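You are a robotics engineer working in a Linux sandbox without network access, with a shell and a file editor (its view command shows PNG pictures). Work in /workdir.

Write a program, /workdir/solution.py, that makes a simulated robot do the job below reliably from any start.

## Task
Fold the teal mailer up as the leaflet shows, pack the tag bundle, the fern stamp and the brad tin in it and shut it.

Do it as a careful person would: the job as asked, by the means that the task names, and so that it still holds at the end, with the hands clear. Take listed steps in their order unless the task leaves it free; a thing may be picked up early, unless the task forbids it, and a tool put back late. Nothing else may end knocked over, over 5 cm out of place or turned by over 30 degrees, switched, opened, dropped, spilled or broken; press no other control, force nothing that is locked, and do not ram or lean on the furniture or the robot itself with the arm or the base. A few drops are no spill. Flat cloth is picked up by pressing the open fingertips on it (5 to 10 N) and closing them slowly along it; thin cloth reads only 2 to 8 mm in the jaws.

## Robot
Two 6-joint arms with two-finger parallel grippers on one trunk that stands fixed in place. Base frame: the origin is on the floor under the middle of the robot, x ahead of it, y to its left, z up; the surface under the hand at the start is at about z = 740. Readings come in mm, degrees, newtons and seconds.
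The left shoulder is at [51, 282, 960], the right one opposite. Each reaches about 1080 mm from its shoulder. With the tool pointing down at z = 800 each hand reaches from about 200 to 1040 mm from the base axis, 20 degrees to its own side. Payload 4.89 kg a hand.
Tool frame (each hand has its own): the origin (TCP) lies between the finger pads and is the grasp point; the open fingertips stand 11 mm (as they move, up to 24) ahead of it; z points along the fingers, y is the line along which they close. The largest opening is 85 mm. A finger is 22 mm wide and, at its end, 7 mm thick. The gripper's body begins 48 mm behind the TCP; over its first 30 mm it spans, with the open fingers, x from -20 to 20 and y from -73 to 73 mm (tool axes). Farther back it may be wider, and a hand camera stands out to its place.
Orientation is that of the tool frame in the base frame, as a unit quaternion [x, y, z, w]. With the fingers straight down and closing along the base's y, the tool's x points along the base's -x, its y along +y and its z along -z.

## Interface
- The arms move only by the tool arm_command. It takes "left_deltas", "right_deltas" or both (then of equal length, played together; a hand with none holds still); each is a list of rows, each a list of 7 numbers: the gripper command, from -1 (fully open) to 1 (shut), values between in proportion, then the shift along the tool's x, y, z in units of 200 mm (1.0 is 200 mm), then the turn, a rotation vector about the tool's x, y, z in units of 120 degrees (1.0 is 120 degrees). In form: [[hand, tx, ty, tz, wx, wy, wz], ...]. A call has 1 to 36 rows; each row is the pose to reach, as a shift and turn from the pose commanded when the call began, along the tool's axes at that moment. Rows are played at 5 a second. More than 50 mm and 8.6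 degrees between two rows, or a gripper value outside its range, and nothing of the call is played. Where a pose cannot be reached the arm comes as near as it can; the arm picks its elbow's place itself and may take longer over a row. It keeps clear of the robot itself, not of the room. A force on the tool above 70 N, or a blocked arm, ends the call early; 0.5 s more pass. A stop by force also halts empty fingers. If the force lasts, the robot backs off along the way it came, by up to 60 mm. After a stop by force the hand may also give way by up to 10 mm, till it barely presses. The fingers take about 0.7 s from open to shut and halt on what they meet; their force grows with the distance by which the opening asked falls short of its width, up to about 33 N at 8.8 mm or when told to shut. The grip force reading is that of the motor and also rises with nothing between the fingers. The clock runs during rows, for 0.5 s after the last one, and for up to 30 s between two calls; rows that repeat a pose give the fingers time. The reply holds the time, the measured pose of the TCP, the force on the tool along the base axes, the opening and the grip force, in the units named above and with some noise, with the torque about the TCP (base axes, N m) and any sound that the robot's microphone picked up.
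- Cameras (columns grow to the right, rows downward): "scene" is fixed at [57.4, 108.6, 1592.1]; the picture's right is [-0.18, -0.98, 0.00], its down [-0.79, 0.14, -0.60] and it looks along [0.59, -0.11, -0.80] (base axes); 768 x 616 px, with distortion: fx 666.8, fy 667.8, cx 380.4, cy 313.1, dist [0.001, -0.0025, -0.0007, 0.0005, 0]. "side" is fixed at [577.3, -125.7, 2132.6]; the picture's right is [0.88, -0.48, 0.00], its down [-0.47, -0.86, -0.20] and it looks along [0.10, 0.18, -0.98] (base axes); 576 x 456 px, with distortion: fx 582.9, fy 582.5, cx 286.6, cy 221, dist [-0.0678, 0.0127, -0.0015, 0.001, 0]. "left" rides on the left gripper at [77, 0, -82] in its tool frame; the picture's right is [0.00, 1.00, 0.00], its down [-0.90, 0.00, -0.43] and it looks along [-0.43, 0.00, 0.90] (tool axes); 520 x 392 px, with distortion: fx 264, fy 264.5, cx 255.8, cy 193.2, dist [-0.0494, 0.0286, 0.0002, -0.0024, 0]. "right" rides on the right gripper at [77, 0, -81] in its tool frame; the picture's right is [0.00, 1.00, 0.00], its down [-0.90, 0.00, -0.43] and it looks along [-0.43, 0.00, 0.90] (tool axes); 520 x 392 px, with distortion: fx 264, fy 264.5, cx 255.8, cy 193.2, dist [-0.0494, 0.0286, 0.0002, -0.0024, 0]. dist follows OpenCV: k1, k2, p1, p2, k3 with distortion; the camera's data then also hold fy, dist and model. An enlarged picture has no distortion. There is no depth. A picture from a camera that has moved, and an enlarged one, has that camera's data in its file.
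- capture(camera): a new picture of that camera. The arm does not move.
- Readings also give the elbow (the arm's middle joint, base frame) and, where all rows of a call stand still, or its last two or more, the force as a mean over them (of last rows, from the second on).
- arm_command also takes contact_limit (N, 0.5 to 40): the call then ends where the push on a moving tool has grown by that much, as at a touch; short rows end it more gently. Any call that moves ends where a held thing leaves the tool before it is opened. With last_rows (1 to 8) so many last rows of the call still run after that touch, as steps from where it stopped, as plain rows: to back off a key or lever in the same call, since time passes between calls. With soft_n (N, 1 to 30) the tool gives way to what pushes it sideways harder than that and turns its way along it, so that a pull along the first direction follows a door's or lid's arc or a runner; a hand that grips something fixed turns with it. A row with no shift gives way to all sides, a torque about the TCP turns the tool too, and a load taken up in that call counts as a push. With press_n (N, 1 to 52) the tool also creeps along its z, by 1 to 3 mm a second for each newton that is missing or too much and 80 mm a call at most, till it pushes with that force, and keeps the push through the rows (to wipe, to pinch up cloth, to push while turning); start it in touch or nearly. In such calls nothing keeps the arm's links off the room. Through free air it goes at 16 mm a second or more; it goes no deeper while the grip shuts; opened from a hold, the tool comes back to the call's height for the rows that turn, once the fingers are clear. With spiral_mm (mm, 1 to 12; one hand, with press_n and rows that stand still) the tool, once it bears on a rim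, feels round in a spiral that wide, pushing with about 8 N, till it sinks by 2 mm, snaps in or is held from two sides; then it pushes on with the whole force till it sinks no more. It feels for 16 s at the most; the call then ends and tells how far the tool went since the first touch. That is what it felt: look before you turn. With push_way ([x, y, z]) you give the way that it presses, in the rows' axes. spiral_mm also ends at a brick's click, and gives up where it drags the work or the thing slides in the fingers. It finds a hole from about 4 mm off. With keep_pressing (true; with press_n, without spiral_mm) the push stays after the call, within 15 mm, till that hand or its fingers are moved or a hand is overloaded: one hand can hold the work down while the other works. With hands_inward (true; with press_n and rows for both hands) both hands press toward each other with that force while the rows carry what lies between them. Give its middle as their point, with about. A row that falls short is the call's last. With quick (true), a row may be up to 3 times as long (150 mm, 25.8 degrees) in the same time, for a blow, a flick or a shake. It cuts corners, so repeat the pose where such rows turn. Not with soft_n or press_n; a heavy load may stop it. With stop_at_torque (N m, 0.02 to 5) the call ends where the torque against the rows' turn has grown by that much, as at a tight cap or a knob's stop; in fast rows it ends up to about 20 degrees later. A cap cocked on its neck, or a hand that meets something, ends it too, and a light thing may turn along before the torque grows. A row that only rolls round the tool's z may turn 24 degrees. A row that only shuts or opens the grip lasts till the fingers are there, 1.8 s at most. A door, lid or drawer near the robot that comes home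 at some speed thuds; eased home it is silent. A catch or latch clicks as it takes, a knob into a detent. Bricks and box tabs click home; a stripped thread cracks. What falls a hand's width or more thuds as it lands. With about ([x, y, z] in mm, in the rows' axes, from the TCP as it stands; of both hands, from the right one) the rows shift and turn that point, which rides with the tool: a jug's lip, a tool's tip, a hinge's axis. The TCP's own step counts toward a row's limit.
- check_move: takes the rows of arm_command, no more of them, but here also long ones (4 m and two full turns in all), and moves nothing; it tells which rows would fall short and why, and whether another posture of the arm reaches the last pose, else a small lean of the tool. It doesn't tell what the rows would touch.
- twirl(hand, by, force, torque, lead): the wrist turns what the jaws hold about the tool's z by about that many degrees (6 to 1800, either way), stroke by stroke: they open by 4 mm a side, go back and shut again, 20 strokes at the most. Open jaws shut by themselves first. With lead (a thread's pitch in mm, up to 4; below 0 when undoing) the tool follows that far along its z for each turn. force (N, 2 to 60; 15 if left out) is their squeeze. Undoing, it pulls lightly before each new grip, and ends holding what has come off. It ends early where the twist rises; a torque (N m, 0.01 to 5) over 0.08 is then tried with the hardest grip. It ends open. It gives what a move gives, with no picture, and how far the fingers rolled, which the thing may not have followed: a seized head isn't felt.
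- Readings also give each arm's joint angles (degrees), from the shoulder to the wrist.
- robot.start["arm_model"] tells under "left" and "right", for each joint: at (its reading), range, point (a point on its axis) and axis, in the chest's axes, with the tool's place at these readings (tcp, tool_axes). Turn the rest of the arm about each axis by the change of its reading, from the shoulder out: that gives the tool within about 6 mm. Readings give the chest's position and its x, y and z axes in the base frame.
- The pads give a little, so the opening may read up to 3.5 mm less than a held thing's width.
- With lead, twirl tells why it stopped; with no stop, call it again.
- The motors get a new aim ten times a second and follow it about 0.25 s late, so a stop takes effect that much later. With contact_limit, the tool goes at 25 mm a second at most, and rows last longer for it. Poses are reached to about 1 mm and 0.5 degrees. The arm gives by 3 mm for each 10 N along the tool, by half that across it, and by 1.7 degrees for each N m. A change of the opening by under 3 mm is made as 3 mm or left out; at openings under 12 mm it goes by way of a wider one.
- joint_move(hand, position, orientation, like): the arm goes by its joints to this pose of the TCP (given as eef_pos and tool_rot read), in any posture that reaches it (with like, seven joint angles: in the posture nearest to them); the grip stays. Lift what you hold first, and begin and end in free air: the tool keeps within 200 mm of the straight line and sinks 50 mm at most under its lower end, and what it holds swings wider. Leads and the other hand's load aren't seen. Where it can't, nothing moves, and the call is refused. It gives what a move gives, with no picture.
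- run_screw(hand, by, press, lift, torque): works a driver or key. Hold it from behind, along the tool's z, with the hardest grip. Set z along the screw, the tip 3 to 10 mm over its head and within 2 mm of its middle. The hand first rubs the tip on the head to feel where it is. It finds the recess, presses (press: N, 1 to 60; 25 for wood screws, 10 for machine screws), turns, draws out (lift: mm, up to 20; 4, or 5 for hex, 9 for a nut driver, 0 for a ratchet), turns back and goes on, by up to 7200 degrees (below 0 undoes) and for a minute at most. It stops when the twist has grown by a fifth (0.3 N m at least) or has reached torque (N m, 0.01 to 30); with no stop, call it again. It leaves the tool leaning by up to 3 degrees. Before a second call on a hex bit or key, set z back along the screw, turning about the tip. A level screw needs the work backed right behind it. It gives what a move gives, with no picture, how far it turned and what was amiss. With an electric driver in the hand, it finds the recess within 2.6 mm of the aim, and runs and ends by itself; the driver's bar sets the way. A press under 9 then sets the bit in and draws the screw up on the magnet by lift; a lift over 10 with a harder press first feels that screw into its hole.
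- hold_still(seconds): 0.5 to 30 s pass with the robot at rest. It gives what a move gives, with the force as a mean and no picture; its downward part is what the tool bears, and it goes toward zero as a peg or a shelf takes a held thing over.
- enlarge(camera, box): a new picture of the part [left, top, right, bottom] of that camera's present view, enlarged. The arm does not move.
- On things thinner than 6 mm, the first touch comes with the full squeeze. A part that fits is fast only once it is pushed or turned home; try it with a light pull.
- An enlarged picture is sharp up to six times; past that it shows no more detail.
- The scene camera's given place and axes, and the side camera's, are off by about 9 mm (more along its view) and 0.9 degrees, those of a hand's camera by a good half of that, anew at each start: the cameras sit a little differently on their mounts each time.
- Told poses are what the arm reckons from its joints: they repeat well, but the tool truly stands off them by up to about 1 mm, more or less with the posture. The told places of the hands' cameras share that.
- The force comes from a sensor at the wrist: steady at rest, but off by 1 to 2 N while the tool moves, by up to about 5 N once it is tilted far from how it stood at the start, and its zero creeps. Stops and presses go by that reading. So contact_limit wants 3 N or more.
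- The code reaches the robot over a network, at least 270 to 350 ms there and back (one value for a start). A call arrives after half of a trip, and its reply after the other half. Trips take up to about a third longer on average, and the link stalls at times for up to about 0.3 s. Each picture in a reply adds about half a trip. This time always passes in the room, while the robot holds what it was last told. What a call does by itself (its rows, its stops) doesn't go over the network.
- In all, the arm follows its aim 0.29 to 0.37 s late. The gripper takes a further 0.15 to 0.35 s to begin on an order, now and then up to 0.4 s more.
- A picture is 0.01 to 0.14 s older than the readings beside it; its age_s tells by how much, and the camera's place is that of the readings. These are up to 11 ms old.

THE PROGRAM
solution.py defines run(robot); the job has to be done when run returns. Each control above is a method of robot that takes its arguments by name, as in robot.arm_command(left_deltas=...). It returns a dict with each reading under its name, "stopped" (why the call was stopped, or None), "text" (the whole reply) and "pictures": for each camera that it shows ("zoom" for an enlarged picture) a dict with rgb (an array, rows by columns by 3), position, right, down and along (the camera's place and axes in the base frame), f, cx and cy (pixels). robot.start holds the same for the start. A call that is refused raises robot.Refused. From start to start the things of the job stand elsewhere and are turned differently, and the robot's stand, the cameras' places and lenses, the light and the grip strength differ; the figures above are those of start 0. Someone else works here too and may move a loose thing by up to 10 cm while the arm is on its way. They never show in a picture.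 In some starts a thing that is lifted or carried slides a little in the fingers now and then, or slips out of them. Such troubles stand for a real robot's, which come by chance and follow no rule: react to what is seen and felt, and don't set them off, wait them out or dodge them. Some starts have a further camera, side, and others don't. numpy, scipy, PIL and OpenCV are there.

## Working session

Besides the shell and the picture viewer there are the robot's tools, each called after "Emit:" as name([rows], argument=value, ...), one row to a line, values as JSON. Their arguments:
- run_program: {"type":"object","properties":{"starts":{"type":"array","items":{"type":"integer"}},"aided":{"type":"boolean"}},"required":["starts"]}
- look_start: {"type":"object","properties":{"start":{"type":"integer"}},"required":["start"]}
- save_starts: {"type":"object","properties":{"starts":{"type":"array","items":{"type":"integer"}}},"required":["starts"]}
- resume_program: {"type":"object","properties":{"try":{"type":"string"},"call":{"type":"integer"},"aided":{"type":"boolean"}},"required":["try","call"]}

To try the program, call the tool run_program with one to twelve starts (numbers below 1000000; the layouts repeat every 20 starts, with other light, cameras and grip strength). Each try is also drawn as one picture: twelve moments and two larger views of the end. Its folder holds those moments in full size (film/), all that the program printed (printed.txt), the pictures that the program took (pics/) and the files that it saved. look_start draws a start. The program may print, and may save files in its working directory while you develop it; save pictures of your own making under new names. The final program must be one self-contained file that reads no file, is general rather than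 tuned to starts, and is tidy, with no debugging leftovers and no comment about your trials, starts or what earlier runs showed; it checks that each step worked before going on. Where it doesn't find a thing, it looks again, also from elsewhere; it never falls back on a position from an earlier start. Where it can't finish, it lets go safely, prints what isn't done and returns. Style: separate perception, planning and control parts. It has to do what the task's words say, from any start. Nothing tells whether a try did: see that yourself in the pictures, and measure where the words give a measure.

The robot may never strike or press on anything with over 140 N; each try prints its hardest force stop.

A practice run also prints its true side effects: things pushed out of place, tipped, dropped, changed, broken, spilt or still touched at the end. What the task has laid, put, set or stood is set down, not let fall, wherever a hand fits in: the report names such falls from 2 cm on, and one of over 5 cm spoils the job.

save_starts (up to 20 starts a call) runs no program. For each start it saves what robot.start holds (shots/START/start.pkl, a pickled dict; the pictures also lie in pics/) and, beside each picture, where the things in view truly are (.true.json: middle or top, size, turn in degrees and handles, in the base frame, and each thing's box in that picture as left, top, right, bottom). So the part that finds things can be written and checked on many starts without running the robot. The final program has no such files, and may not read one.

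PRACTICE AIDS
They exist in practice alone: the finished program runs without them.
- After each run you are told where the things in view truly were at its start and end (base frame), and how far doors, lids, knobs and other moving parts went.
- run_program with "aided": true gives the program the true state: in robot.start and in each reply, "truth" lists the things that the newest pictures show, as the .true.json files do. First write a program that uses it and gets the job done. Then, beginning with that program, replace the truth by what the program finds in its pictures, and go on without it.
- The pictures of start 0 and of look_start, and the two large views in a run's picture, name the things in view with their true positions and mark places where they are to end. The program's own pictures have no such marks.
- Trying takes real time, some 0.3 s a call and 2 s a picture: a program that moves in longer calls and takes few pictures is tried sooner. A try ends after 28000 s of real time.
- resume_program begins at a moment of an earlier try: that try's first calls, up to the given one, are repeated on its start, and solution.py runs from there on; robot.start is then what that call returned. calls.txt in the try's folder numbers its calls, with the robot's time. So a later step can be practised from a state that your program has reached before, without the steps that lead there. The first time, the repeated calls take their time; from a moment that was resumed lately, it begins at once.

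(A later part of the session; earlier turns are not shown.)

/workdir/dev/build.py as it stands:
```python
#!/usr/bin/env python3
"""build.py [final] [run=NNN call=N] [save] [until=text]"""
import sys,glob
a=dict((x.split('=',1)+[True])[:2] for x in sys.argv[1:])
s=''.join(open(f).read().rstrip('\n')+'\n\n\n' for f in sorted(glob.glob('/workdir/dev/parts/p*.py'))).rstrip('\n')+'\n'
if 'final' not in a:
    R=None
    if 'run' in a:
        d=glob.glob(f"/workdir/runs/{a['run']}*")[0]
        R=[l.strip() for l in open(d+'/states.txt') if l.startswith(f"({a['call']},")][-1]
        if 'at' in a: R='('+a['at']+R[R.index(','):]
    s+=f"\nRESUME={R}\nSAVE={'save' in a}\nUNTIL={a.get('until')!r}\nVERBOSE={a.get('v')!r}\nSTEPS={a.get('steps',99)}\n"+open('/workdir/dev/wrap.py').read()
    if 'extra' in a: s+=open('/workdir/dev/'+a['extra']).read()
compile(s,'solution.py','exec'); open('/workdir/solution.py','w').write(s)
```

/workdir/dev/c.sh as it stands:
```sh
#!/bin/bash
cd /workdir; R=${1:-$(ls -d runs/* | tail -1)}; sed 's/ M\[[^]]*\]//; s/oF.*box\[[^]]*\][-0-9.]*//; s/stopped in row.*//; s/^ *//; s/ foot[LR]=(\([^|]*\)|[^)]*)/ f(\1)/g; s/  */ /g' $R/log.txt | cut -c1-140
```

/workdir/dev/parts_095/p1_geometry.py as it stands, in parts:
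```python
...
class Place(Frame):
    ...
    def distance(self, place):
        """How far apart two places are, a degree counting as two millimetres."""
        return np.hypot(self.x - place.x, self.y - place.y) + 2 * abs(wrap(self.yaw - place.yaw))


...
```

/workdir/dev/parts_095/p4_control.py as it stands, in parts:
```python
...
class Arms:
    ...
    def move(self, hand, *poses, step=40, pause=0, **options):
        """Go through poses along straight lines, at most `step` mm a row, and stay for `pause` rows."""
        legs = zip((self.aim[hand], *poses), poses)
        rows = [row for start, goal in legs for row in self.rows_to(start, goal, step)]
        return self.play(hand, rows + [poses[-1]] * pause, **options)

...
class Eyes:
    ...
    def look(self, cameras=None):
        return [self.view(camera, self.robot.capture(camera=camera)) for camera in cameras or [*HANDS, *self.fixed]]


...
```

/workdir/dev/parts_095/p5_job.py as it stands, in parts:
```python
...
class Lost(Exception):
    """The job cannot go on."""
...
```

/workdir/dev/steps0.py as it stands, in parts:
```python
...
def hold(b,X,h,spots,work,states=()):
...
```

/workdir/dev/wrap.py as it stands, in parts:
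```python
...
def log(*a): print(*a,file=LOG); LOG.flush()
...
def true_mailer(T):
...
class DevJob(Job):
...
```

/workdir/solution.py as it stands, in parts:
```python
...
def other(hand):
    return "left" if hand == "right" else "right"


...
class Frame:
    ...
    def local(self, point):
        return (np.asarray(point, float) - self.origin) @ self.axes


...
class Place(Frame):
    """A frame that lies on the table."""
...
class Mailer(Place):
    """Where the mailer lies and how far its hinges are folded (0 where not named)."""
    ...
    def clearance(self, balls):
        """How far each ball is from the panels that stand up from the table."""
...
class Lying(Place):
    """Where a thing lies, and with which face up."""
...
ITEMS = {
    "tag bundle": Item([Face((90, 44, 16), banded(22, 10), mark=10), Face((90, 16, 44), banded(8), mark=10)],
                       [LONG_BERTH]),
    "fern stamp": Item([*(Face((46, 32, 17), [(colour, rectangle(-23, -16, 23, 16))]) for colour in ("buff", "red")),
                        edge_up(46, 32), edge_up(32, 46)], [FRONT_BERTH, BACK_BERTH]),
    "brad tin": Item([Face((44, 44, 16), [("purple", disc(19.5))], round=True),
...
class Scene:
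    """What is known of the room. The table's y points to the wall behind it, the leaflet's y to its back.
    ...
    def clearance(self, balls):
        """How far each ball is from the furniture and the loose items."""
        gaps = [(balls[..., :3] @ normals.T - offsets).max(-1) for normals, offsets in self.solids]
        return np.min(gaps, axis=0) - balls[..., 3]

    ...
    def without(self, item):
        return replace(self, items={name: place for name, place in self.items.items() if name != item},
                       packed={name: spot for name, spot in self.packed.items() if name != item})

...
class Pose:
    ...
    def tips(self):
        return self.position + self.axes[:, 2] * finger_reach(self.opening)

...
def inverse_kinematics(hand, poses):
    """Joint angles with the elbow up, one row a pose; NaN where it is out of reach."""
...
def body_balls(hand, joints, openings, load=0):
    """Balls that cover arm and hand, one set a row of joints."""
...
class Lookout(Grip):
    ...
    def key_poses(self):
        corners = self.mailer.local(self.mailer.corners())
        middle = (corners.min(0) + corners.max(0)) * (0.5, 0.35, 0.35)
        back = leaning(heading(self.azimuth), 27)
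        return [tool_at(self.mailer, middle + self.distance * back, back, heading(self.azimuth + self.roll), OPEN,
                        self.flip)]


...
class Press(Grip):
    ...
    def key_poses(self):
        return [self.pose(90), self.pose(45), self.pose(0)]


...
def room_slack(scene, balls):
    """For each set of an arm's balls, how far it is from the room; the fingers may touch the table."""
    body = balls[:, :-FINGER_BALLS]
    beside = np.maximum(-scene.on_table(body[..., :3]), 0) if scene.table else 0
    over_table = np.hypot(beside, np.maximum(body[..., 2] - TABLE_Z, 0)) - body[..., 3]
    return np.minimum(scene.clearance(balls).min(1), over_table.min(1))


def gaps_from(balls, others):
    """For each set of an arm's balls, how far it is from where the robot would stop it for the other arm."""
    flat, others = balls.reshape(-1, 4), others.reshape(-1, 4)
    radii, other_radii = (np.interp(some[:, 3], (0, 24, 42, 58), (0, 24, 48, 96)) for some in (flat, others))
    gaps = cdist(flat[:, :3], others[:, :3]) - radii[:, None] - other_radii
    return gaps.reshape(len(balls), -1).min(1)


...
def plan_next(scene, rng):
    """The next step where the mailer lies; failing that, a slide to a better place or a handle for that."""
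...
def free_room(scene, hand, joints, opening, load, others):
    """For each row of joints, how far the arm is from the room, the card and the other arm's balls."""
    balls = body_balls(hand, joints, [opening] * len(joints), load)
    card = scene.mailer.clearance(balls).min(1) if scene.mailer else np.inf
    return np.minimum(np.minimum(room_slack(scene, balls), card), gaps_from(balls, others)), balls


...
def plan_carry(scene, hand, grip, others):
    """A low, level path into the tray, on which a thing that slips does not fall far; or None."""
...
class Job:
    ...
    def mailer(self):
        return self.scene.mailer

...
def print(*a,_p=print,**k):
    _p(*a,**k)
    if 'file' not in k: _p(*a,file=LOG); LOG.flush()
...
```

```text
truly, at the end (base frame, mm): teal mailer right wall top middle [473.0, 59.0, 809.0], turned to 89.2 degrees (shut 90.0, open 0.0); teal mailer left wall top middle [449.0, 227.0, 809.0], turned to 89.6 degrees (shut 90.0, open 0.0); teal mailer right lid wing middle [473.0, 68.0, 782.0], turned to 91.8 degrees (shut 90.0, open 0.0); teal mailer lid middle [461.0, 143.0, 806.0], turned to 91.5 degrees (shut 90.0, open 0.0); teal mailer left lid wing middle [452.0, 219.0, 782.0], turned to 91.9 degrees (shut 90.0, open 0.0); teal mailer right outer wall middle [473.0, 55.0, 775.0], turned to 89.6 degrees (shut 90.0, open 0.0); teal mailer right inner wall middle [472.0, 62.0, 776.0], turned to 90.2 degrees (shut 90.0, open 0.0); teal mailer left outer wall middle [448.0, 231.0, 775.0], turned to 89.6 degrees (shut 90.0, open 0.0); teal mailer left inner wall middle [449.0, 223.0, 776.0], turned to 89.8 degrees (shut 90.0, open 0.0); teal mailer front wall middle [409.0, 136.0, 775.0], turned to 89.3 degrees (shut 90.0, open 0.0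); teal mailer tuck flap middle [412.0, 136.0, 774.0], turned to 88.1 degrees (shut 90.0, open 0.0); teal mailer back wall middle [511.0, 150.0, 775.0], turned to 91.1 degrees (shut 90.0, open 0.0)
truly, parts that move: teal mailer lid turns from 90 (shut) to 0 (open) degrees: -0 at the start, -3.4 to 91.5 on the way, 91.5 at the end; teal mailer right inner wall turns from 90 (shut) to 0 (open) degrees: -0 at the start, -0 to 110.3 on the way, 90.2 at the end; teal mailer tuck flap turns from 90 (shut) to 0 (open) degrees: -0 at the start, -1.4 to 116.9 on the way, 88.1 at the end; teal mailer right front ear turns from 90 (shut) to 0 (open) degrees: -0 at the start, -28.3 to 145.5 on the way, 89.4 at the end; teal mailer back wall turns from 90 (shut) to 0 (open) degrees: -0 at the start, -0 to 91.1 on the way, 91.1 at the end; teal mailer left lid wing turns from 90 (shut) to 0 (open) degrees: 0 at the start, 0 to 160.7 on the way, 91.9 at the end; teal mailer right wall top turns from 90 (shut) to 0 (open) degrees: -0 at the start, -0 to 99.2 on the way, 89.2 at the end; teal mailer right lid wing turns from 90 (shut) to 0 (open) degrees: 0 at the start, 0 to 162.5 on the way, 91.8 at the end
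DONE

start 139: the program ran to its end; ended at 1835 s after 703 calls; force stops 0; side effects: none; picture: runs/095_start139/film.png
truly, at the start (base frame, mm): teal mailer middle [579.0, 223.0, 741.0], turned -44.0 degrees; tag bundle middle [842.0, -183.0, 748.0], turned 98.0 degrees; teal mailer inside top [581.0, 226.0, 743.0], turned -44.0 degrees; fern stamp middle [836.0, 56.0, 748.0], turned 41.0 degrees; brad tin middle [737.0, -157.0, 748.0], turned -60.0 degrees; teal mailer back wall middle [637.0, 285.0, 741.0], turned to -0.0 degrees (shut 90.0, open 0.0); teal mailer left back ear middle [558.0, 358.0, 741.0], turned to 0.0 degrees (shut 90.0, open 0.0); teal mailer lid middle [695.0, 345.0, 741.0], turned to -0.0 degrees (shut 90.0, open 0.0); teal mailer left lid wing middle [621.0, 415.0, 741.0], turned to 0.0 degrees (shut 90.0, open 0.0); teal mailer left outer wall middle [490.0, 307.0, 741.0], turned to -0.0 degrees (shut 90.0, open 0.0); teal mailer tuck flap middle [750.0, 403.0, 741.0], turned to -0.0 degrees (shut 90.0, open 0.0); teal mailer right back ear middle [714.0, 210.0, 741.0], turned to 0.0 degrees (shut 90.0, open 0.0); teal mailer right lid wing middle [768.0, 275.0, 741.0], turned to 0.0 degrees (shut 90.0, open 0.0); teal mailer left wall top middle [464.0, 333.0, 741.0], turned to -0.0 degrees (shut 90.0, open 0.0); teal mailer left inner wall middle [438.0, 358.0, 741.0], turned to -0.0 degrees (shut 90.0, open 0.0); teal mailer right outer wall middle [667.0, 139.0, 741.0], turned to -0.0 degrees (shut 90.0, open 0.0)
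truly, at the end (base frame, mm): teal mailer right wall top middle [648.0, 72.0, 809.0], turned to 87.6 degrees (shut 90.0, open 0.0); teal mailer left wall top middle [578.0, 227.0, 809.0], turned to 86.7 degrees (shut 90.0, open 0.0); teal mailer right lid wing middle [646.0, 81.0, 782.0], turned to 92.7 degrees (shut 90.0, open 0.0); teal mailer left lid wing middle [584.0, 218.0, 782.0], turned to 95.7 degrees (shut 90.0, open 0.0); teal mailer lid middle [613.0, 150.0, 806.0], turned to 91.5 degrees (shut 90.0, open 0.0); teal mailer right outer wall middle [649.0, 69.0, 775.0], turned to 89.6 degrees (shut 90.0, open 0.0); teal mailer left outer wall middle [577.0, 230.0, 775.0], turned to 89.6 degrees (shut 90.0, open 0.0); teal mailer left inner wall middle [580.0, 224.0, 776.0], turned to 92.6 degrees (shut 90.0, open 0.0); teal mailer right inner wall middle [646.0, 75.0, 776.0], turned to 91.8 degrees (shut 90.0, open 0.0); teal mailer front wall middle [565.0, 128.0, 775.0], turned to 89.3 degrees (shut 90.0, open 0.0); teal mailer tuck flap middle [568.0, 129.0, 774.0], turned to 88.1 degrees (shut 90.0, open 0.0); teal mailer back wall middle [659.0, 170.0, 775.0], turned to 91.1 degrees (shut 90.0, open 0.0); mailer leaflet middle [1001.0, 99.0, 873.0], turned -44.0 degrees
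truly, parts that move: teal mailer back wall turns from 90 (shut) to 0 (open) degrees: -0 at the start, -0.2 to 91.1 on the way, 91.1 at the end; teal mailer left back ear turns from 90 (shut) to 0 (open) degrees: 0 at the start, 0 to 169.2 on the way, 89.5 at the end; teal mailer lid turns from 90 (shut) to 0 (open) degrees: -0 at the start, -1 to 91.5 on the way, 91.5 at the end; teal mailer left lid wing turns from 90 (shut) to 0 (open) degrees: 0 at the start, 0 to 172 on the way, 95.7 at the end; teal mailer left outer wall turns from 90 (shut) to 0 (open) degrees: -0 at the start, -0 to 90.4 on the way, 89.6 at the end; teal mailer tuck flap turns from 90 (shut) to 0 (open) degrees: -0 at the start, -1.4 to 113.7 on the way, 88.1 at the end; teal mailer right back ear turns from 90 (shut) to 0 (open) degrees: 0 at the start, 0 to 168.8 on the way, 89.5 at the end; teal mailer right lid wing turns from 90 (shut) to 0 (open) degrees: 0 at the start, -1.5 to 162.7 on the way, 92.7 at the end
trouble with 'pack the tag bundle': stopped in row 5 (right hand): the held thing left the tool; the commanded pose is now the measured one
DONE

start 120: the program ran to its end; ended at 1678 s after 660 calls; force stops 0; side effects: none; picture: runs/095_start120/film.png
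truly, at the start (base frame, mm): teal mailer middle [528.0, 232.0, 741.0], turned -49.0 degrees; tag bundle middle [777.0, -167.0, 748.0], turned -110.0 degrees; teal mailer inside top [531.0, 234.0, 743.0], turned -49.0 degrees; fern stamp middle [681.0, -19.0, 748.0], turned -99.0 degrees; brad tin middle [754.0, -53.0, 748.0], turned -142.0 degrees; teal mailer back wall middle [592.0, 287.0, 741.0], turned to -0.0 degrees (shut 90.0, open 0.0); teal mailer lid middle [656.0, 342.0, 741.0], turned to -0.0 degrees (shut 90.0, open 0.0); teal mailer left back ear middle [521.0, 368.0, 741.0], turned to 0.0 degrees (shut 90.0, open 0.0); teal mailer right back ear middle [661.0, 205.0, 741.0], turned to 0.0 degrees (shut 90.0, open 0.0); teal mailer left lid wing middle [589.0, 418.0, 741.0], turned to 0.0 degrees (shut 90.0, open 0.0); teal mailer right lid wing middle [721.0, 264.0, 741.0], turned to 0.0 degrees (shut 90.0, open 0.0); teal mailer tuck flap middle [716.0, 393.0, 741.0], turned to -0.0 degrees (shut 90.0, open 0.0); teal mailer left outer wall middle [448.0, 324.0, 741.0], turned to -0.0 degrees (shut 90.0, open 0.0); teal mailer right outer wall middle [607.0, 139.0, 741.0], turned to -0.0 degrees (shut 90.0, open 0.0); teal mailer left wall top middle [424.0, 352.0, 741.0], turned to -0.0 degrees (shut 90.0, open 0.0); teal mailer front wall middle [464.0, 177.0, 741.0], turned to 0.0 degrees (shut 90.0, open 0.0)
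truly, at the end (base frame, mm): teal mailer middle [495.0, 175.0, 741.0], turned -85.0 degrees; teal mailer left wall top middle [488.0, 260.0, 808.0], turned to 92.2 degrees (shut 90.0, open 0.0); teal mailer right wall top middle [502.0, 90.0, 809.0], turned to 84.6 degrees (shut 90.0, open 0.0); teal mailer left lid wing middle [491.0, 251.0, 782.0], turned to 90.3 degrees (shut 90.0, open 0.0); teal mailer right lid wing middle [503.0, 99.0, 782.0], turned to 91.8 degrees (shut 90.0, open 0.0); teal mailer lid middle [496.0, 175.0, 806.0], turned to 91.5 degrees (shut 90.0, open 0.0); teal mailer left outer wall middle [488.0, 263.0, 775.0], turned to 89.6 degrees (shut 90.0, open 0.0); teal mailer right inner wall middle [502.0, 93.0, 777.0], turned to 94.8 degrees (shut 90.0, open 0.0); teal mailer right outer wall middle [502.0, 86.0, 775.0], turned to 89.6 degrees (shut 90.0, open 0.0); teal mailer left inner wall middle [488.0, 256.0, 776.0], turned to 87.1 degrees (shut 90.0, open 0.0); teal mailer front wall middle [443.0, 170.0, 775.0], turned to 89.3 degrees (shut 90.0, open 0.0); teal mailer tuck flap middle [446.0, 171.0, 774.0], turned to 88.1 degrees (shut 90.0, open 0.0); teal mailer back wall middle [546.0, 179.0, 775.0], turned to 91.0 degrees (shut 90.0, open 0.0); door lever middle [503.0, 731.0, 1021.0], turned to -0.0 degrees (shut 0.0, open 40.0)
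truly, parts that move: teal mailer back wall turns from 90 (shut) to 0 (open) degrees: -0 at the start, -0 to 91.1 on the way, 91 at the end; teal mailer lid turns from 90 (shut) to 0 (open) degrees: -0 at the start, -1.4 to 91.5 on the way, 91.5 at the end; teal mailer left back ear turns from 90 (shut) to 0 (open) degrees: 0 at the start, 0 to 169 on the way, 89.5 at the end; teal mailer right back ear turns from 90 (shut) to 0 (open) degrees: 0 at the start, 0 to 169.5 on the way, 89.5 at the end; teal mailer left lid wing turns from 90 (shut) to 0 (open) degrees: 0 at the start, 0 to 158 on the way, 90.3 at the end; teal mailer right lid wing turns from 90 (shut) to 0 (open) degrees: 0 at the start, -1.1 to 160.9 on the way, 91.8 at the end; teal mailer tuck flap turns from 90 (shut) to 0 (open) degrees: -0 at the start, -1.3 to 112.6 on the way, 88.1 at the end; teal mailer left outer wall turns from 90 (shut) to 0 (open) degrees: -0 at the start, -0 to 90.4 on the way, 89.6 at the end
DONE

start 121: the program ran to its end; ended at 1623 s after 642 calls; force stops 0; side effects: none; picture: runs/095_start121/film.png
truly, at the start (base frame, mm): teal mailer middle [518.0, 246.0, 741.0], turned -53.0 degrees; tag bundle middle [817.0, -96.0, 748.0], turned -90.0 degrees; teal mailer inside top [521.0, 249.0, 743.0], turned -53.0 degrees; fern stamp middle [571.0, -18.0, 748.0], turned -60.0 degrees; brad tin middle [664.0, -149.0, 748.0], turned -26.0 degrees; teal mailer lid middle [651.0, 349.0, 741.0], turned to -0.0 degrees (shut 90.0, open 0.0); teal mailer tuck flap middle [714.0, 397.0, 741.0], turned to -0.0 degrees (shut 90.0, open 0.0); teal mailer right lid wing middle [713.0, 268.0, 741.0], turned to 0.0 degrees (shut 90.0, open 0.0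); teal mailer back wall middle [585.0, 298.0, 741.0], turned to -0.0 degrees (shut 90.0, open 0.0); teal mailer left lid wing middle [589.0, 429.0, 741.0], turned to 0.0 degrees (shut 90.0, open 0.0); teal mailer right back ear middle [649.0, 212.0, 741.0], turned to 0.0 degrees (shut 90.0, open 0.0); teal mailer left back ear middle [518.0, 382.0, 741.0], turned to 0.0 degrees (shut 90.0, open 0.0); teal mailer right outer wall middle [592.0, 149.0, 741.0], turned to -0.0 degrees (shut 90.0, open 0.0); teal mailer right wall top middle [614.0, 120.0, 741.0], turned to -0.0 degrees (shut 90.0, open 0.0); teal mailer left outer wall middle [443.0, 343.0, 741.0], turned to -0.0 degrees (shut 90.0, open 0.0); teal mailer right inner wall middle [636.0, 92.0, 741.0], turned to -0.0 degrees (shut 90.0, open 0.0)
truly, at the end (base frame, mm): teal mailer right wall top middle [555.0, 110.0, 809.0], turned to 86.1 degrees (shut 90.0, open 0.0); teal mailer left wall top middle [510.0, 275.0, 809.0], turned to 89.1 degrees (shut 90.0, open 0.0); teal mailer right lid wing middle [554.0, 119.0, 782.0], turned to 90.4 degrees (shut 90.0, open 0.0); teal mailer left lid wing middle [514.0, 266.0, 782.0], turned to 92.7 degrees (shut 90.0, open 0.0); teal mailer lid middle [533.0, 193.0, 806.0], turned to 91.5 degrees (shut 90.0, open 0.0); teal mailer right outer wall middle [555.0, 107.0, 775.0], turned to 89.6 degrees (shut 90.0, open 0.0); teal mailer right inner wall middle [554.0, 114.0, 776.0], turned to 93.3 degrees (shut 90.0, open 0.0); teal mailer left outer wall middle [509.0, 278.0, 775.0], turned to 89.6 degrees (shut 90.0, open 0.0); teal mailer left inner wall middle [511.0, 271.0, 776.0], turned to 90.3 degrees (shut 90.0, open 0.0); teal mailer front wall middle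 [482.0, 179.0, 775.0], turned to 89.3 degrees (shut 90.0, open 0.0); teal mailer tuck flap middle [485.0, 180.0, 774.0], turned to 88.1 degrees (shut 90.0, open 0.0); teal mailer back wall middle [581.0, 206.0, 775.0], turned to 91.1 degrees (shut 90.0, open 0.0)
truly, parts that move: teal mailer lid turns from 90 (shut) to 0 (open) degrees: -0 at the start, -1.2 to 91.5 on the way, 91.5 at the end; teal mailer tuck flap turns from 90 (shut) to 0 (open) degrees: -0 at the start, -1.3 to 114.5 on the way, 88.1 at the end; teal mailer right lid wing turns from 90 (shut) to 0 (open) degrees: 0 at the start, -1.1 to 161 on the way, 90.4 at the end; teal mailer back wall turns from 90 (shut) to 0 (open) degrees: -0 at the start, -0 to 91.1 on the way, 91.1 at the end; teal mailer left lid wing turns from 90 (shut) to 0 (open) degrees: 0 at the start, 0 to 162.2 on the way, 92.7 at the end; teal mailer right back ear turns from 90 (shut) to 0 (open) degrees: 0 at the start, 0 to 168.2 on the way, 89.5 at the end; teal mailer left back ear turns from 90 (shut) to 0 (open) degrees: 0 at the start, 0 to 166.9 on the way, 89.5 at the end; teal mailer right outer wall turns from 90 (shut) to 0 (open) degrees: -0 at the start, -0.3 to 90.4 on the way, 89.6 at the end
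DONE
```

```bash
cd /workdir; for d in runs/095*; do echo "$d: $(grep -c click $d/log.txt) clicks; $(grep '  packed' $d/log.txt | tail -1 | sed 's/array//g; s/  */ /g')"; grep "back [789][0-9]\.[0-9]/" $d/log.txt | awk '{printf "%s ",$2} END {print ""}'; done; dev/c.sh runs/095_start114 | grep -A14 "^pack the tag" | grep -v "^aim" | cut -c1-120 | head -40
```

```text
runs/095_start110: 2 clicks;  packed [(([43.9, 2.8, 11. ]), 97, 0), (([-15.6, 25.6, 11. ]), 180, 0), (([-16. , -23.7, 11. ]), 128, 0)]
88.8/88.7 88.9/89.0 
runs/095_start111: 2 clicks;  packed [(([48.4, 2.5, 11. ]), 93, 0), (([-15.7, -20.4, 11. ]), -180, 0), (([-14.4, 23.2, 11. ]), -52, 0)]
88.6/89.1 88.7/89.2 
runs/095_start112: 2 clicks;  packed [(([45.6, 2.5, 11. ]), -90, 0), (([-16.4, -19.5, 11. ]), -1, 0), (([-15.8, 22.1, 11. ]), -3, 0)]
88.2/88.5 90.2/90.3 
runs/095_start113: 2 clicks;  packed [(([48.2, 2.8, 11. ]), -85, 0), (([-14.3, -18.2, 11. ]), -1, 0), (([-14.1, 21.2, 11. ]), 118, 0)]
87.4/87.7 88.0/88.3 
runs/095_start114: 2 clicks;  packed [(([46.8, -0.2, 11. ]), -91, 0), (([-15.4, 26.7, 11. ]), 0, 0), (([-15. , -25.3, 11. ]), -14, 0)]
88.5/88.0 88.7/88.5 
runs/095_start115: 2 clicks;  packed [(([45. , 3.7, 11. ]), -84, 0), (([-15.2, -20.3, 11. ]), 0, 0), (([-16. , 23.8, 11. ]), -34, 0)]
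87.6/88.2 88.2/88.7 
runs/095_start116: 2 clicks;  packed [(([47.8, 1.8, 11. ]), -88, 0), (([-15. , -18.9, 11. ]), 0, 0), (([-14.6, 23.5, 11. ]), -64, 0)]
85.3/88.7 88.8/88.9 
runs/095_start117: 2 clicks;  packed [(([46.5, 2.2, 11. ]), 94, 0), (([-15.9, -20. , 11. ]), 0, 0), (([-16.4, 22.2, 11. ]), -136, 0)]
90.1/90.3 90.0/90.4 
runs/095_start120: 2 clicks;  packed [(([46.3, 2.4, 11. ]), 92, 0), (([-16.2, 26.8, 11. ]), 0, 0), (([-15.7, -23.4, 11. ]), -97, 0)]
90.1/90.6 90.0/90.6 
runs/095_start121: 2 clicks;  packed [(([47.3, 2.2, 11. ]), 96, 0), (([-15.4, -21.9, 11. ]), -1, 0), (([-15.7, 21.8, 11. ]), 19, 0)]
87.9/88.0 88.8/88.8 
runs/095_start138: 2 clicks;  packed [(([45.4, 2.2, 11. ]), 95, 0), (([-16.4, -18.7, 11. ]), -180, 0), (([-15.2, 22.6, 11. ]), -90, 0)]
88.6/88.5 88.7/88.6 
runs/095_start139: 2 clicks;  packed [(([46.4, 2.9, 11. ]), 95, 0), (([-14.6, -20.1, 11. ]), 0, 0), (([-15.6, 21.9, 11. ]), -14, 0)]
87.6/87.8 88.2/88.4 
pack the tag bundle [right slack 30] #404 real=1111
trouble with 'pack the tag bundle': the fingers missed the tag bundle
inspect ov=0.88 #419 t=1040 err [0.1 0.4] 0.0 F=89/90 B=90/89 feL=87/89 beL=90/89 oL=90/90 tL=90/89 iL=90/90 feR=87/90 b
packed []
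pack the tag bundle [left slack 30] #419 real=1142
#436 STOP 
trouble with 'pack the tag bundle': the mailer has moved
inspect ov=0.80 #446 t=1156 err [0.4 1.1] -0.8 F=89/90 B=90/91 feL=87/89 beL=90/90 oL=90/90 tL=90/89 iL=90/90 feR=87/90 
packed []
pack the tag bundle [right slack 24] #446 real=1214
#459 STOP 
inspect ov=0.68 #473 t=1235 err [0.4 0.6] 0.4 F=89/90 B=90/91 feL=87/90 beL=90/90 oL=90/90 tL=90/89 iL=90/90 feR=87/90 b
packed [(array([43.6, -0.2, 11. ]), -90, 0)]
pack the fern stamp [right slack 30] #473 real=1275
#488 STOP 
inspect ov=0.64 #499 t=1314 err [0.5 1. ] -0.0 F=89/90 B=90/91 feL=87/90 beL=90/90 oL=90/90 tL=90/89 iL=90/90 feR=87/90 
packed [(array([46.8, -0.2, 11. ]), -91, 0), (array([-15.4, 26.7, 11. ]), 0, 0)]
pack the brad tin [right slack 30] #499 real=1324
#513 STOP 
inspect ov=0.59 #524 t=1390 err [0.5 0.6] -0.0 F=89/90 B=90/91 feL=87/90 beL=90/90 oL=90/90 tL=90/89 iL=90/90 feR=87/90 
packed [(array([46.8, -0.2, 11. ]), -91, 0), (array([-15.4, 26.7, 11. ]), 0, 0), (array([-15. , -25.3, 11. ]), -14, 0)]
```

```bash
cd /workdir; grep -A22 "^pack the tag" runs/095_start114/log.txt | head -24 | cut -c1-170; awk -F, '{print $1,$8,$9,$10}' runs/095_start114/states.txt | sed -n 9,14p; sed -n 9,14p runs/095_start114/states.txt | grep -o "'tag bundle': ([^)]*)"; sed -n '404,446p' runs/095_start114/calls.txt | cut -c1-110
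```

```text
pack the tag bundle [right slack 30] #404 real=1111
trouble with 'pack the tag bundle': the fingers missed the tag bundle
  inspect ov=0.88 #419 t=1040 err [0.1 0.4] 0.0 F=89/90 B=90/89 feL=87/89 beL=90/89 oL=90/90 tL=90/89 iL=90/90 feR=87/90 beR=90/89 oR=90/90 tR=90/93 iR=90/87
   packed []
pack the tag bundle [left slack 30] #419 real=1142
   aim moved=154.1 ov=0.93 #433 t=1102 err [-29.9  -5.6] -0.2 
   #436 STOP stopped in row 19 (left hand): the force on the tool changed by as much as was asked; the commanded pose now l
trouble with 'pack the tag bundle': the mailer has moved
  inspect ov=0.80 #446 t=1156 err [0.4 1.1] -0.8 F=89/90 B=90/91 feL=87/89 beL=90/90 oL=90/90 tL=90/89 iL=90/90 feR=87/90 beR=90/89 oR=90/90 tR=90/93 iR=90/87
   packed []
pack the tag bundle [right slack 24] #446 real=1214
   aim moved=3.6 ov=0.69 #457 t=1193 err [-0.2 -0.1] 0.3 
   #459 STOP stopped in row 17 (right hand): the force on the tool changed by as much as was asked; the commanded pose now 
  inspect ov=0.68 #473 t=1235 err [0.4 0.6] 0.4 F=89/90 B=90/91 feL=87/90 beL=90/90 oL=90/90 tL=90/89 iL=90/90 feR=87/90 beR=90/89 oR=90/90 tR=90/93 iR=90/87
   packed [(array([43.6, -0.2, 11. ]), -90, 0)]
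pack the fern stamp [right slack 30] #473 real=1275
   aim moved=1.8 ov=0.76 #486 t=1277 err [-0.8  0.1] 0.2 
   #488 STOP stopped in row 17 (right hand): the force on the tool changed by as much as was asked; the commanded pose now 
  inspect ov=0.64 #499 t=1314 err [0.5 1. ] -0.0 F=89/90 B=90/91 feL=87/90 beL=90/90 oL=90/90 tL=90/89 iL=90/90 feR=87/90 beR=90/89 oR=90/90 tR=90/93 iR=90/87
   packed [(array([46.8, -0.2, 11. ]), -91, 0), (array([-15.4,  26.7,  11. ]), 0, 0)]
pack the brad tin [right slack 30] #499 real=1324
   aim moved=1.8 ov=0.67 #511 t=1350 err [-0.3 -0.2] 0.2 
   #513 STOP stopped in row 17 (right hand): the force on the tool changed by as much as was asked; the commanded pose now 
  inspect ov=0.59 #524 t=1390 err [0.5 0.6] -0.0 F=89/90 B=90/91 feL=87/90 beL=90/90 oL=90/90 tL=90/89 iL=90/90 feR=87/90 beR=90/89 oR=90/90 tR=90/93 iR=90/87
(334  (457.6  211.52  -85.96)
(404  (457.88  211.42  -85.92)
(419  (458.02  211.37  -85.95)
(446  (416.89  354.23  -89.05)
(473  (416.36  354.23  -87.79)
(499  (416.81  354.28  -88.25)
'tag bundle': (729.27, -50.21, -158.0, 0)
'tag bundle': (729.27, -50.71, -159.0, 0)
'tag bundle': (672.27, -86.21, -158.0, 0)
'tag bundle': (673.77, -88.21, -158.0, 0)
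'tag bundle': (43.544792394398975, 0.3178920079097871)
'tag bundle': (43.544792394398975, 0.3178920079097871)
404 993.1 s capture
405 1005.2 s arm_command
406 1011.6 s arm_command
407 1011.9 s capture
408 1014.2 s arm_command
409 1016.6 s arm_command
410 1018.7 s arm_command
411 1021.1 s arm_command
412 1023.0 s arm_command
413 1029.8 s arm_command
414 1038.4 s arm_command
415 1039.6 s arm_command
416 1039.8 s capture
417 1040.3 s capture
418 1040.8 s capture
419 1041.2 s capture
420 1059.7 s arm_command
421 1067.9 s arm_command
422 1069.7 s arm_command
423 1077.9 s arm_command
424 1084.8 s arm_command
425 1085.1 s capture
426 1087.5 s arm_command
427 1089.8 s arm_command
428 1092.2 s arm_command
429 1101.5 s arm_command
430 1101.8 s capture
431 1102.3 s capture
432 1102.7 s capture
433 1103.2 s capture
434 1113.7 s arm_command
435 1116.0 s arm_command
436 1121.0 s arm_command
437 1123.1 s arm_command
438 1125.1 s arm_command
439 1133.9 s arm_command
440 1141.7 s arm_command
441 1149.9 s arm_command
442 1156.0 s arm_command
443 1156.3 s capture
444 1156.8 s capture
445 1157.2 s capture
446 1157.7 s capture
```

```bash
cd /workdir; ls runs/095_start114/pics | grep -E "^4(1[6-9]|2[0-9]|3[0-3])"; python3 dev/build.py run=095_start114 call=419 steps=1 v=pack
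```

```text
430_left.json
430_left.png
431_right.json
431_right.png
432_scene.json
432_scene.png
433_side.json
433_side.png
```

Emit:
resume_program(try="095_start114", call=419, aided=true)

```text
start 114: the program ran to its end; ended at 1143 s after 27 calls; force stops 0; side effects: none; picture: runs/096_start114/film.png
truly, at the start (base frame, mm): teal mailer middle [449.0, 206.0, 741.0], turned -28.0 degrees; tag bundle middle [728.0, -51.0, 748.0], turned -159.0 degrees; teal mailer inside top [451.0, 209.0, 743.0], turned -28.0 degrees; fern stamp middle [758.0, -180.0, 748.0], turned -131.0 degrees; brad tin middle [633.0, -158.0, 748.0], turned -60.0 degrees; teal mailer back wall middle [490.0, 281.0, 741.0], turned to -0.0 degrees (shut 90.0, open 0.0); teal mailer right back ear middle [584.0, 228.0, 741.0], turned to 0.0 degrees (shut 90.0, open 0.0); teal mailer right lid wing middle [619.0, 305.0, 741.0], turned to 0.0 degrees (shut 90.0, open 0.0); teal mailer lid middle [530.0, 354.0, 741.0], turned to -0.0 degrees (shut 90.0, open 0.0); teal mailer right outer wall middle [557.0, 148.0, 741.0], turned to -0.0 degrees (shut 90.0, open 0.0); teal mailer right wall top middle [589.0, 130.0, 741.0], turned to -0.0 degrees (shut 90.0, open 0.0); teal mailer tuck flap middle [568.0, 424.0, 741.0], turned to -0.0 degrees (shut 90.0, open 0.0); teal mailer left back ear middle [395.0, 331.0, 741.0], turned to 0.0 degrees (shut 90.0, open 0.0); teal mailer left lid wing middle [440.0, 402.0, 741.0], turned to 0.0 degrees (shut 90.0, open 0.0); teal mailer right inner wall middle [621.0, 113.0, 741.0], turned to -0.0 degrees (shut 90.0, open 0.0); teal mailer right front ear middle [504.0, 81.0, 741.0], turned to -0.0 degrees (shut 90.0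, open 0.0)
truly, at the end (base frame, mm): teal mailer middle [389.0, 350.0, 741.0], turned -104.0 degrees; tag bundle middle [673.0, -87.0, 748.0], turned -158.0 degrees; teal mailer inside top [393.0, 349.0, 743.0], turned -104.0 degrees; fern stamp middle [758.0, -180.0, 748.0], turned -131.0 degrees; brad tin middle [633.0, -158.0, 748.0], turned -60.0 degrees; teal mailer tuck flap middle [432.0, 339.0, 938.0], turned to 0.8 degrees (shut 90.0, open 0.0); teal mailer right lid wing middle [410.0, 240.0, 858.0], turned to 1.3 degrees (shut 90.0, open 0.0); teal mailer left lid wing middle [461.0, 436.0, 858.0], turned to 0.1 degrees (shut 90.0, open 0.0); teal mailer lid middle [435.0, 338.0, 858.0], turned to 1.5 degrees (shut 90.0, open 0.0); door lever middle [467.0, 766.0, 1021.0], turned to -0.0 degrees (shut 0.0, open 40.0); teal mailer right wall top middle [368.0, 267.0, 808.0], turned to 92.5 degrees (shut 90.0, open 0.0); teal mailer left wall top middle [410.0, 432.0, 809.0], turned to 89.2 degrees (shut 90.0, open 0.0); teal mailer right outer wall middle [367.0, 264.0, 775.0], turned to 89.6 degrees (shut 90.0, open 0.0); teal mailer left outer wall middle [411.0, 436.0, 775.0], turned to 89.6 degrees (shut 90.0, open 0.0); teal mailer right inner wall middle [369.0, 271.0, 776.0], turned to 86.8 degrees (shut 90.0, open 0.0); teal mailer left inner wall middle [409.0, 429.0, 776.0], turned to 90.2 degrees (shut 90.0, open 0.0)
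truly, parts that move: teal mailer back wall turns from 90 (shut) to 0 (open) degrees: -0 at the start, -0.3 to 91.1 on the way, 91.1 at the end; teal mailer right back ear turns from 90 (shut) to 0 (open) degrees: 0 at the start, 0 to 169.3 on the way, 89.5 at the end; teal mailer right lid wing turns from 90 (shut) to 0 (open) degrees: 0 at the start, -0.4 to 1.3 on the way, 1.3 at the end; teal mailer lid turns from 90 (shut) to 0 (open) degrees: -0 at the start, -0 to 1.5 on the way, 1.5 at the end; teal mailer right outer wall turns from 90 (shut) to 0 (open) degrees: -0 at the start, -0.1 to 90.4 on the way, 89.6 at the end; teal mailer right wall top turns from 90 (shut) to 0 (open) degrees: -0 at the start, -0 to 99.5 on the way, 92.5 at the end; teal mailer tuck flap turns from 90 (shut) to 0 (open) degrees: -0 at the start, -0 to 0.8 on the way, 0.8 at the end; teal mailer left back ear turns from 90 (shut) to 0 (open) degrees: 0 at the start, 0 to 169.9 on the way, 89.4 at the end
trouble with 'pack the tag bundle': the mailer has moved
ENDED Lost('until')
```

```bash
cd /workdir; sed 's/ M\[[^]]*\]//; s/oF.*box/box/; s/  */ /g' runs/096_start114/log.txt | cut -c1-170 | head -20; ls runs/096_start114/film
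```

```text
pack the tag bundle [left slack 30] #419 real=0
 .420 l [ -8.6 150.2 315.1] o62.4 F[-1.7 -1. 0.7] box[-0. -0.4]-0.0 B=89.4 beL=89.4 oL=89.6 tL=89.3 iL=90.1 feR=89.5 oR=89.6 tR=92.7 iR=86.7 footL=(80.6,3.3|89.6,89.3,90.
 .421 l [286.6 201.7 123.2] o62.4 F[-0.5 0.5 1.4] box[-0. -0.4]-0.0 beR=89.4 [312.7 191.4 8. ] -72 0
 .422 l [313.8 193.3 100.6] o62.4 F[-0.3 0.2 1.8] box[-0.1 -0.4]-0.0 F=89.8 [312.7 191.4 8. ] -72 0
 .423 r [153.6 -8.4 386.2] o85.3 F[-1.1 -0.9 0. ] box[-0.1 -0.4]-0.0 [312.7 191.4 8. ] -72 0
 .424 r [172.2 0. 419.1] o85.3 F[-1.4 -1.1 0. ] box[-0.1 -0.4]-0.0 [312.7 191.4 8. ] -72 0
 .426 l [311.3 194.6 39.4] o62.4 F[-0.1 -0.2 1.7] box[-0.1 -0.4]-0.0 [312.7 191.4 8. ] -72 0
 .427 l [311.6 194.8 9.4] o62.4 F[-0.6 0. 1.8] box[-0.1 -0.4]-0.0 [312.7 191.4 8. ] -72 0
 .428 l [311.8 194.2 6.2] o44.1 F[-0.4 0.2 2.2] box[-0.1 -0.4]-0.0 [312.7 191.4 8. ] -72 0
 .429 l [13.6 1.8 98.8] o44.1 F[-0.8 -0.4 -0.9] box[-115.5 -53. ]-14.7 B=91.1 L=1.5 wR=1.3 footR=(80.5,3.0|89.6,92.5,86.8) [ 13.8 5. 101. ] 90 1
 aim moved=191.2 ov=0.87 #433 t=1091 err [-0.5 -0.2] 0.4 
 .434 l [336.5 363.5 89. ] o44.1 F[-0.2 -0.6 0.3] box[0.5 0.2]-0.4 footL=(80.6,3.4|89.6,89.2,90.2) [338.2 362.2 91. ] -42 3
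 .435 l [354.6 382.7 95.4] o44.1 F[-0.4 -0.1 0.8] box[0.5 0.2]-0.4 [356.4 380.1 97. ] -54 0
 #436 STOP stopped in row 19 (left hand): the force on the tool changed by as much as was asked; the commanded pose now l
 .436 l [354.6 382.6 6.5] o44.1 F[-0. -0.2 2.5] box[0.5 0.2]-0.4 [356.1 381. 8. ] -54 0
 .437 l [354.2 383.2 9.6] o61.5 F[0.1 0.2 1.4] box[0.5 0.2]-0.4 [356.1 381. 8. ] -54 0
trouble with 'pack the tag bundle': the mailer has moved
 .438 l [353.9 383. 99.4] o61.5 F[0.1 0.2 1. ] box[0.5 0.2]-0.4 [356.1 381. 8. ] -54 0
 .439 l [-35.1 193.4 289.8] o85.3 F[-0.7 -0.3 1.3] box[0.5 0.2]-0.4 [356.1 381. 8. ] -54 0
 .440 l [-135.6 -21.4 348.1] o85.3 F[-1.1 -0.5 0.1] box[0.5 0.2]-0.4 [356.1 381. 8. ] -54 0
00_0s.png
01_55s.png
02_87s.png
03_154s.png
04_220s.png
05_276s.png
06_360s.png
07_450s.png
08_573s.png
09_799s.png
10_989s.png
11_1143s.png
```

View /workdir/runs/096_start114/film.png

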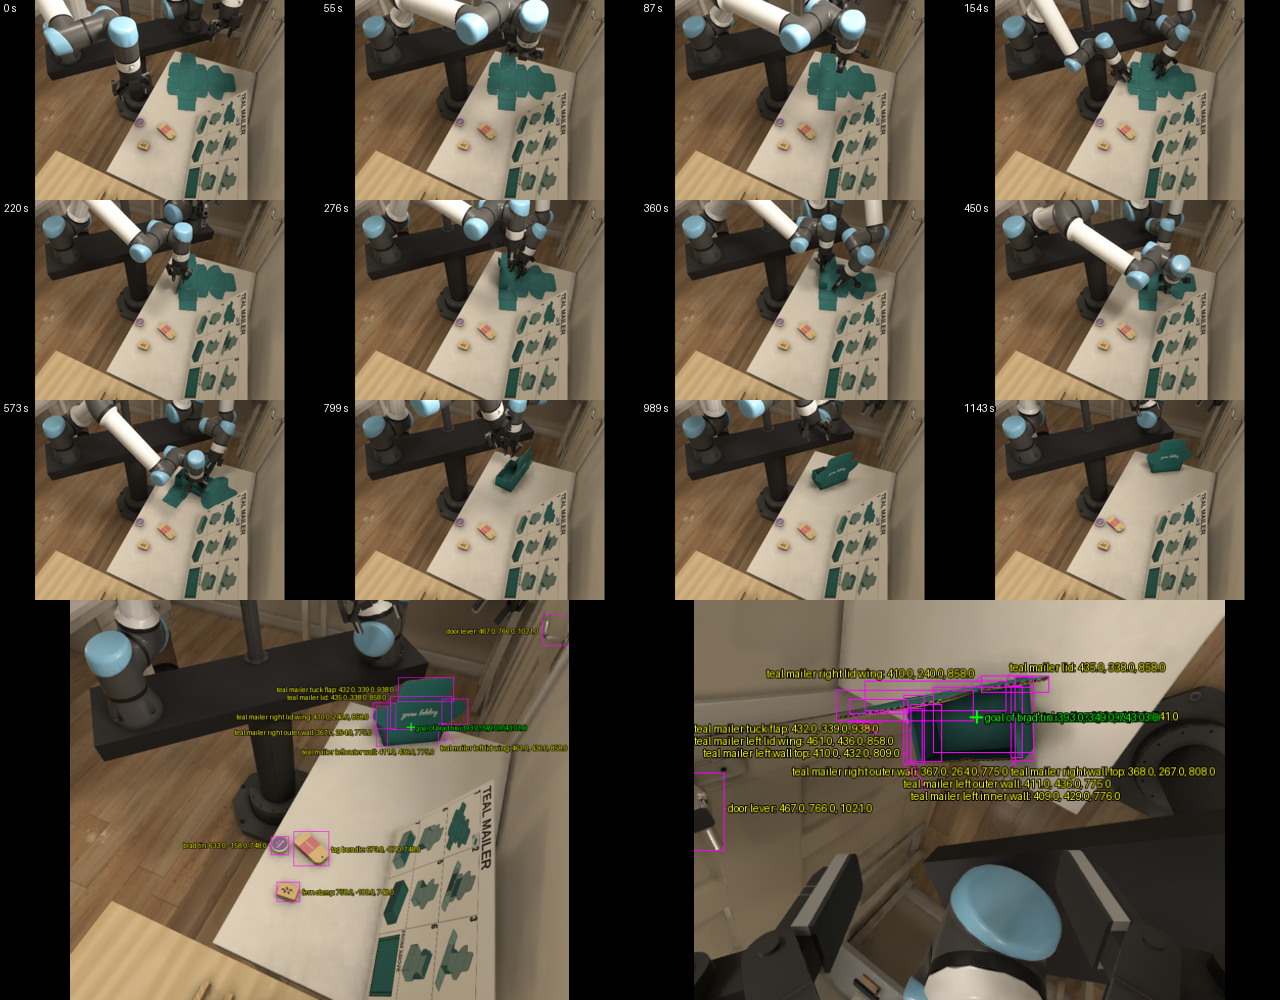

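```bash
cd /workdir; cat > tmp/t1.py <<'EOF'
import sys,os; sys.path.insert(0,'/workdir'); os.chdir('/workdir/tmp')
import solution as S
from solution import *
_,t,l,m,a,i,p,mo=S.RESUME
scene=Scene(Place(*t),Place(*l),Mailer(*m,a),{k:Lying(*v[:3],ITEMS[k].faces[v[3]]) for k,v in i.items()},p)
plan=plan_next(scene,np.random.default_rng(0)); g=plan.work
print(plan.hand,plan.slack,g.pick,g.slant)
oth=body_balls(other(plan.hand),inverse_kinematics(other(plan.hand),plan.hold.key_poses()),[85])[0]
sc=scene.without('tag bundle')
path=plan_carry(sc,plan.hand,g,oth)
j=inverse_kinematics(plan.hand,path)
room,balls=free_room(sc,plan.hand,j,g.width,g.length,oth)
for P,r,b,jj in zip(path,room,balls,j):
    c=sc.mailer.clearance(b); print(sc.mailer.local(P.tips()),round(r,1),c.argmin(),c.min().round(1),room_slack(sc,b[None]).round(1),gaps_from(b[None],oth).round(1))
EOF
python3 tmp/t1.py
```

```text
left 30.0 Place(x=np.float64(672.27), y=np.float64(-86.21), yaw=112.0) 0
[312.1 192.4  43.9] 22.3 14 112.1 [22.3] [48.1]
[311.7 165.9  43.9] 22.3 14 103.2 [22.3] [68.5]
[311.4 139.4  43.9] 22.3 15 87.1 [22.3] [68.]
[311.  112.9  43.9] 26.3 18 69.6 [26.3] [67.4]
[310.7  86.4  43.9] 39.1 16 44.0 [39.1] [71.2]
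[310.3  60.   43.9] 26.6 17 26.6 [52.3] [72.7]
[286.1  50.   43.9] 18.7 17 18.7 [73.4] [57.8]
[261.9  40.1  43.9] 19.9 17 19.9 [95.4] [52.2]
[237.8  30.1  43.9] 29.0 17 29.0 [97.] [55.4]
[213.6  20.2  43.9] 12.4 44 12.4 [97.] [50.4]
[189.3  10.2  67.7] 7.0 44 7.0 [97.] [26.3]
[165.1   0.3  93.9] 7.7 39 27.4 [97.] [7.7]
[137.6  -2.2  93.9] 8.3 39 8.3 [97.] [18.2]
[110.   -4.7  93.9] 9.0 39 9.0 [97.] [29.6]
[82.5 -7.2 93.9] 7.1 46 7.1 [97.] [52.4]
[55.  -9.7 93.9] 10.4 46 10.4 [97.] [77.]
[ 27.5 -12.2  93.9] 9.4 46 9.4 [97.] [102.6]
[  0.  -14.7  93.9] 8.6 46 8.6 [97.] [128.8]
[14.   2.3 96.9] 2.0 39 2.0 [97.] [112.8]
```

```bash
cd /workdir; cat > dev/x10.py <<'EOF'

def _put_in(self,hand,grip):
    arms=self.arms
    carry=plan_carry(self.scene, hand, grip, arms.balls(other(hand)))
    for k,P in enumerate(carry):
        arms.move(hand,P,step=32,pause=1)
        b=arms.balls(hand); c=self.mailer.clearance(b); log(k,c.argmin(),c.min().round(1),arms.reply[hand+'_joint angles'],inverse_kinematics(hand,[P])[0])
        M=true_mailer(self.p.T)
        if self.mailer.distance(M)>5: self.eyes.look(); raise Lost('hit')
DevJob.put_in=_put_in
DevJob.put_back=lambda *a:None
EOF
python3 dev/build.py run=095_start114 call=419 steps=1 v=pack extra=x10.py
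```

```text
(no output)
```

Emit:
resume_program(try="095_start114", call=419, aided=true)

```text
start 114: the program ran to its end; ended at 1098 s after 21 calls; force stops 0; side effects: swap box flap is still touched; swap tags is still touched; picture: runs/097_start114/film.png
truly, at the start (base frame, mm): teal mailer middle [449.0, 206.0, 741.0], turned -28.0 degrees; tag bundle middle [728.0, -51.0, 748.0], turned -159.0 degrees; teal mailer inside top [451.0, 209.0, 743.0], turned -28.0 degrees; fern stamp middle [758.0, -180.0, 748.0], turned -131.0 degrees; brad tin middle [633.0, -158.0, 748.0], turned -60.0 degrees; teal mailer back wall middle [490.0, 281.0, 741.0], turned to -0.0 degrees (shut 90.0, open 0.0); teal mailer right back ear middle [584.0, 228.0, 741.0], turned to 0.0 degrees (shut 90.0, open 0.0); teal mailer right lid wing middle [619.0, 305.0, 741.0], turned to 0.0 degrees (shut 90.0, open 0.0); teal mailer lid middle [530.0, 354.0, 741.0], turned to -0.0 degrees (shut 90.0, open 0.0); teal mailer right outer wall middle [557.0, 148.0, 741.0], turned to -0.0 degrees (shut 90.0, open 0.0); teal mailer right wall top middle [589.0, 130.0, 741.0], turned to -0.0 degrees (shut 90.0, open 0.0); teal mailer tuck flap middle [568.0, 424.0, 741.0], turned to -0.0 degrees (shut 90.0, open 0.0); teal mailer left back ear middle [395.0, 331.0, 741.0], turned to 0.0 degrees (shut 90.0, open 0.0); teal mailer left lid wing middle [440.0, 402.0, 741.0], turned to 0.0 degrees (shut 90.0, open 0.0); teal mailer right inner wall middle [621.0, 113.0, 741.0], turned to -0.0 degrees (shut 90.0, open 0.0); teal mailer right front ear middle [504.0, 81.0, 741.0], turned to -0.0 degrees (shut 90.0, open 0.0)
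truly, at the end (base frame, mm): teal mailer middle [455.0, 239.0, 741.0], turned -88.0 degrees; tag bundle middle [517.0, -47.0, 788.0], turned -70.0 degrees; teal mailer inside top [459.0, 239.0, 743.0], turned -88.0 degrees; fern stamp middle [758.0, -180.0, 748.0], turned -131.0 degrees; brad tin middle [633.0, -158.0, 748.0], turned -60.0 degrees; teal mailer right lid wing middle [503.0, 139.0, 857.0], turned to -0.3 degrees (shut 90.0, open 0.0); teal mailer right outer wall middle [458.0, 150.0, 775.0], turned to 89.6 degrees (shut 90.0, open 0.0); teal mailer right wall top middle [458.0, 154.0, 808.0], turned to 92.6 degrees (shut 90.0, open 0.0); teal mailer back wall middle [507.0, 240.0, 775.0], turned to 90.3 degrees (shut 90.0, open 0.0); teal mailer lid middle [500.0, 240.0, 858.0], turned to 7.8 degrees (shut 90.0, open 0.0); teal mailer front wall middle [404.0, 237.0, 775.0], turned to 89.8 degrees (shut 90.0, open 0.0); teal mailer tuck flap middle [488.0, 240.0, 937.0], turned to 1.3 degrees (shut 90.0, open 0.0); teal mailer left inner wall middle [453.0, 320.0, 776.0], turned to 90.1 degrees (shut 90.0, open 0.0); teal mailer left outer wall middle [453.0, 327.0, 775.0], turned to 89.6 degrees (shut 90.0, open 0.0); teal mailer left lid wing middle [496.0, 342.0, 857.0], turned to 0.1 degrees (shut 90.0, open 0.0); mailer leaflet middle [926.0, 86.0, 873.0], turned -37.0 degrees
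truly, parts that move: teal mailer back wall turns from 90 (shut) to 0 (open) degrees: -0 at the start, -0 to 90.3 on the way, 90.3 at the end; teal mailer right back ear turns from 90 (shut) to 0 (open) degrees: 0 at the start, 0 to 89.4 on the way, 89.4 at the end; teal mailer right lid wing turns from 90 (shut) to 0 (open) degrees: 0 at the start, -0.3 to 0 on the way, -0.3 at the end; teal mailer lid turns from 90 (shut) to 0 (open) degrees: -0 at the start, -0 to 7.8 on the way, 7.8 at the end; teal mailer right outer wall turns from 90 (shut) to 0 (open) degrees: -0 at the start, -0 to 89.6 on the way, 89.6 at the end; teal mailer right wall top turns from 90 (shut) to 0 (open) degrees: -0 at the start, -0 to 92.7 on the way, 92.6 at the end; teal mailer tuck flap turns from 90 (shut) to 0 (open) degrees: -0 at the start, -0 to 1.3 on the way, 1.3 at the end; teal mailer left back ear turns from 90 (shut) to 0 (open) degrees: 0 at the start, 0 to 89.5 on the way, 89.5 at the end
ENDED Lost('hit')
```

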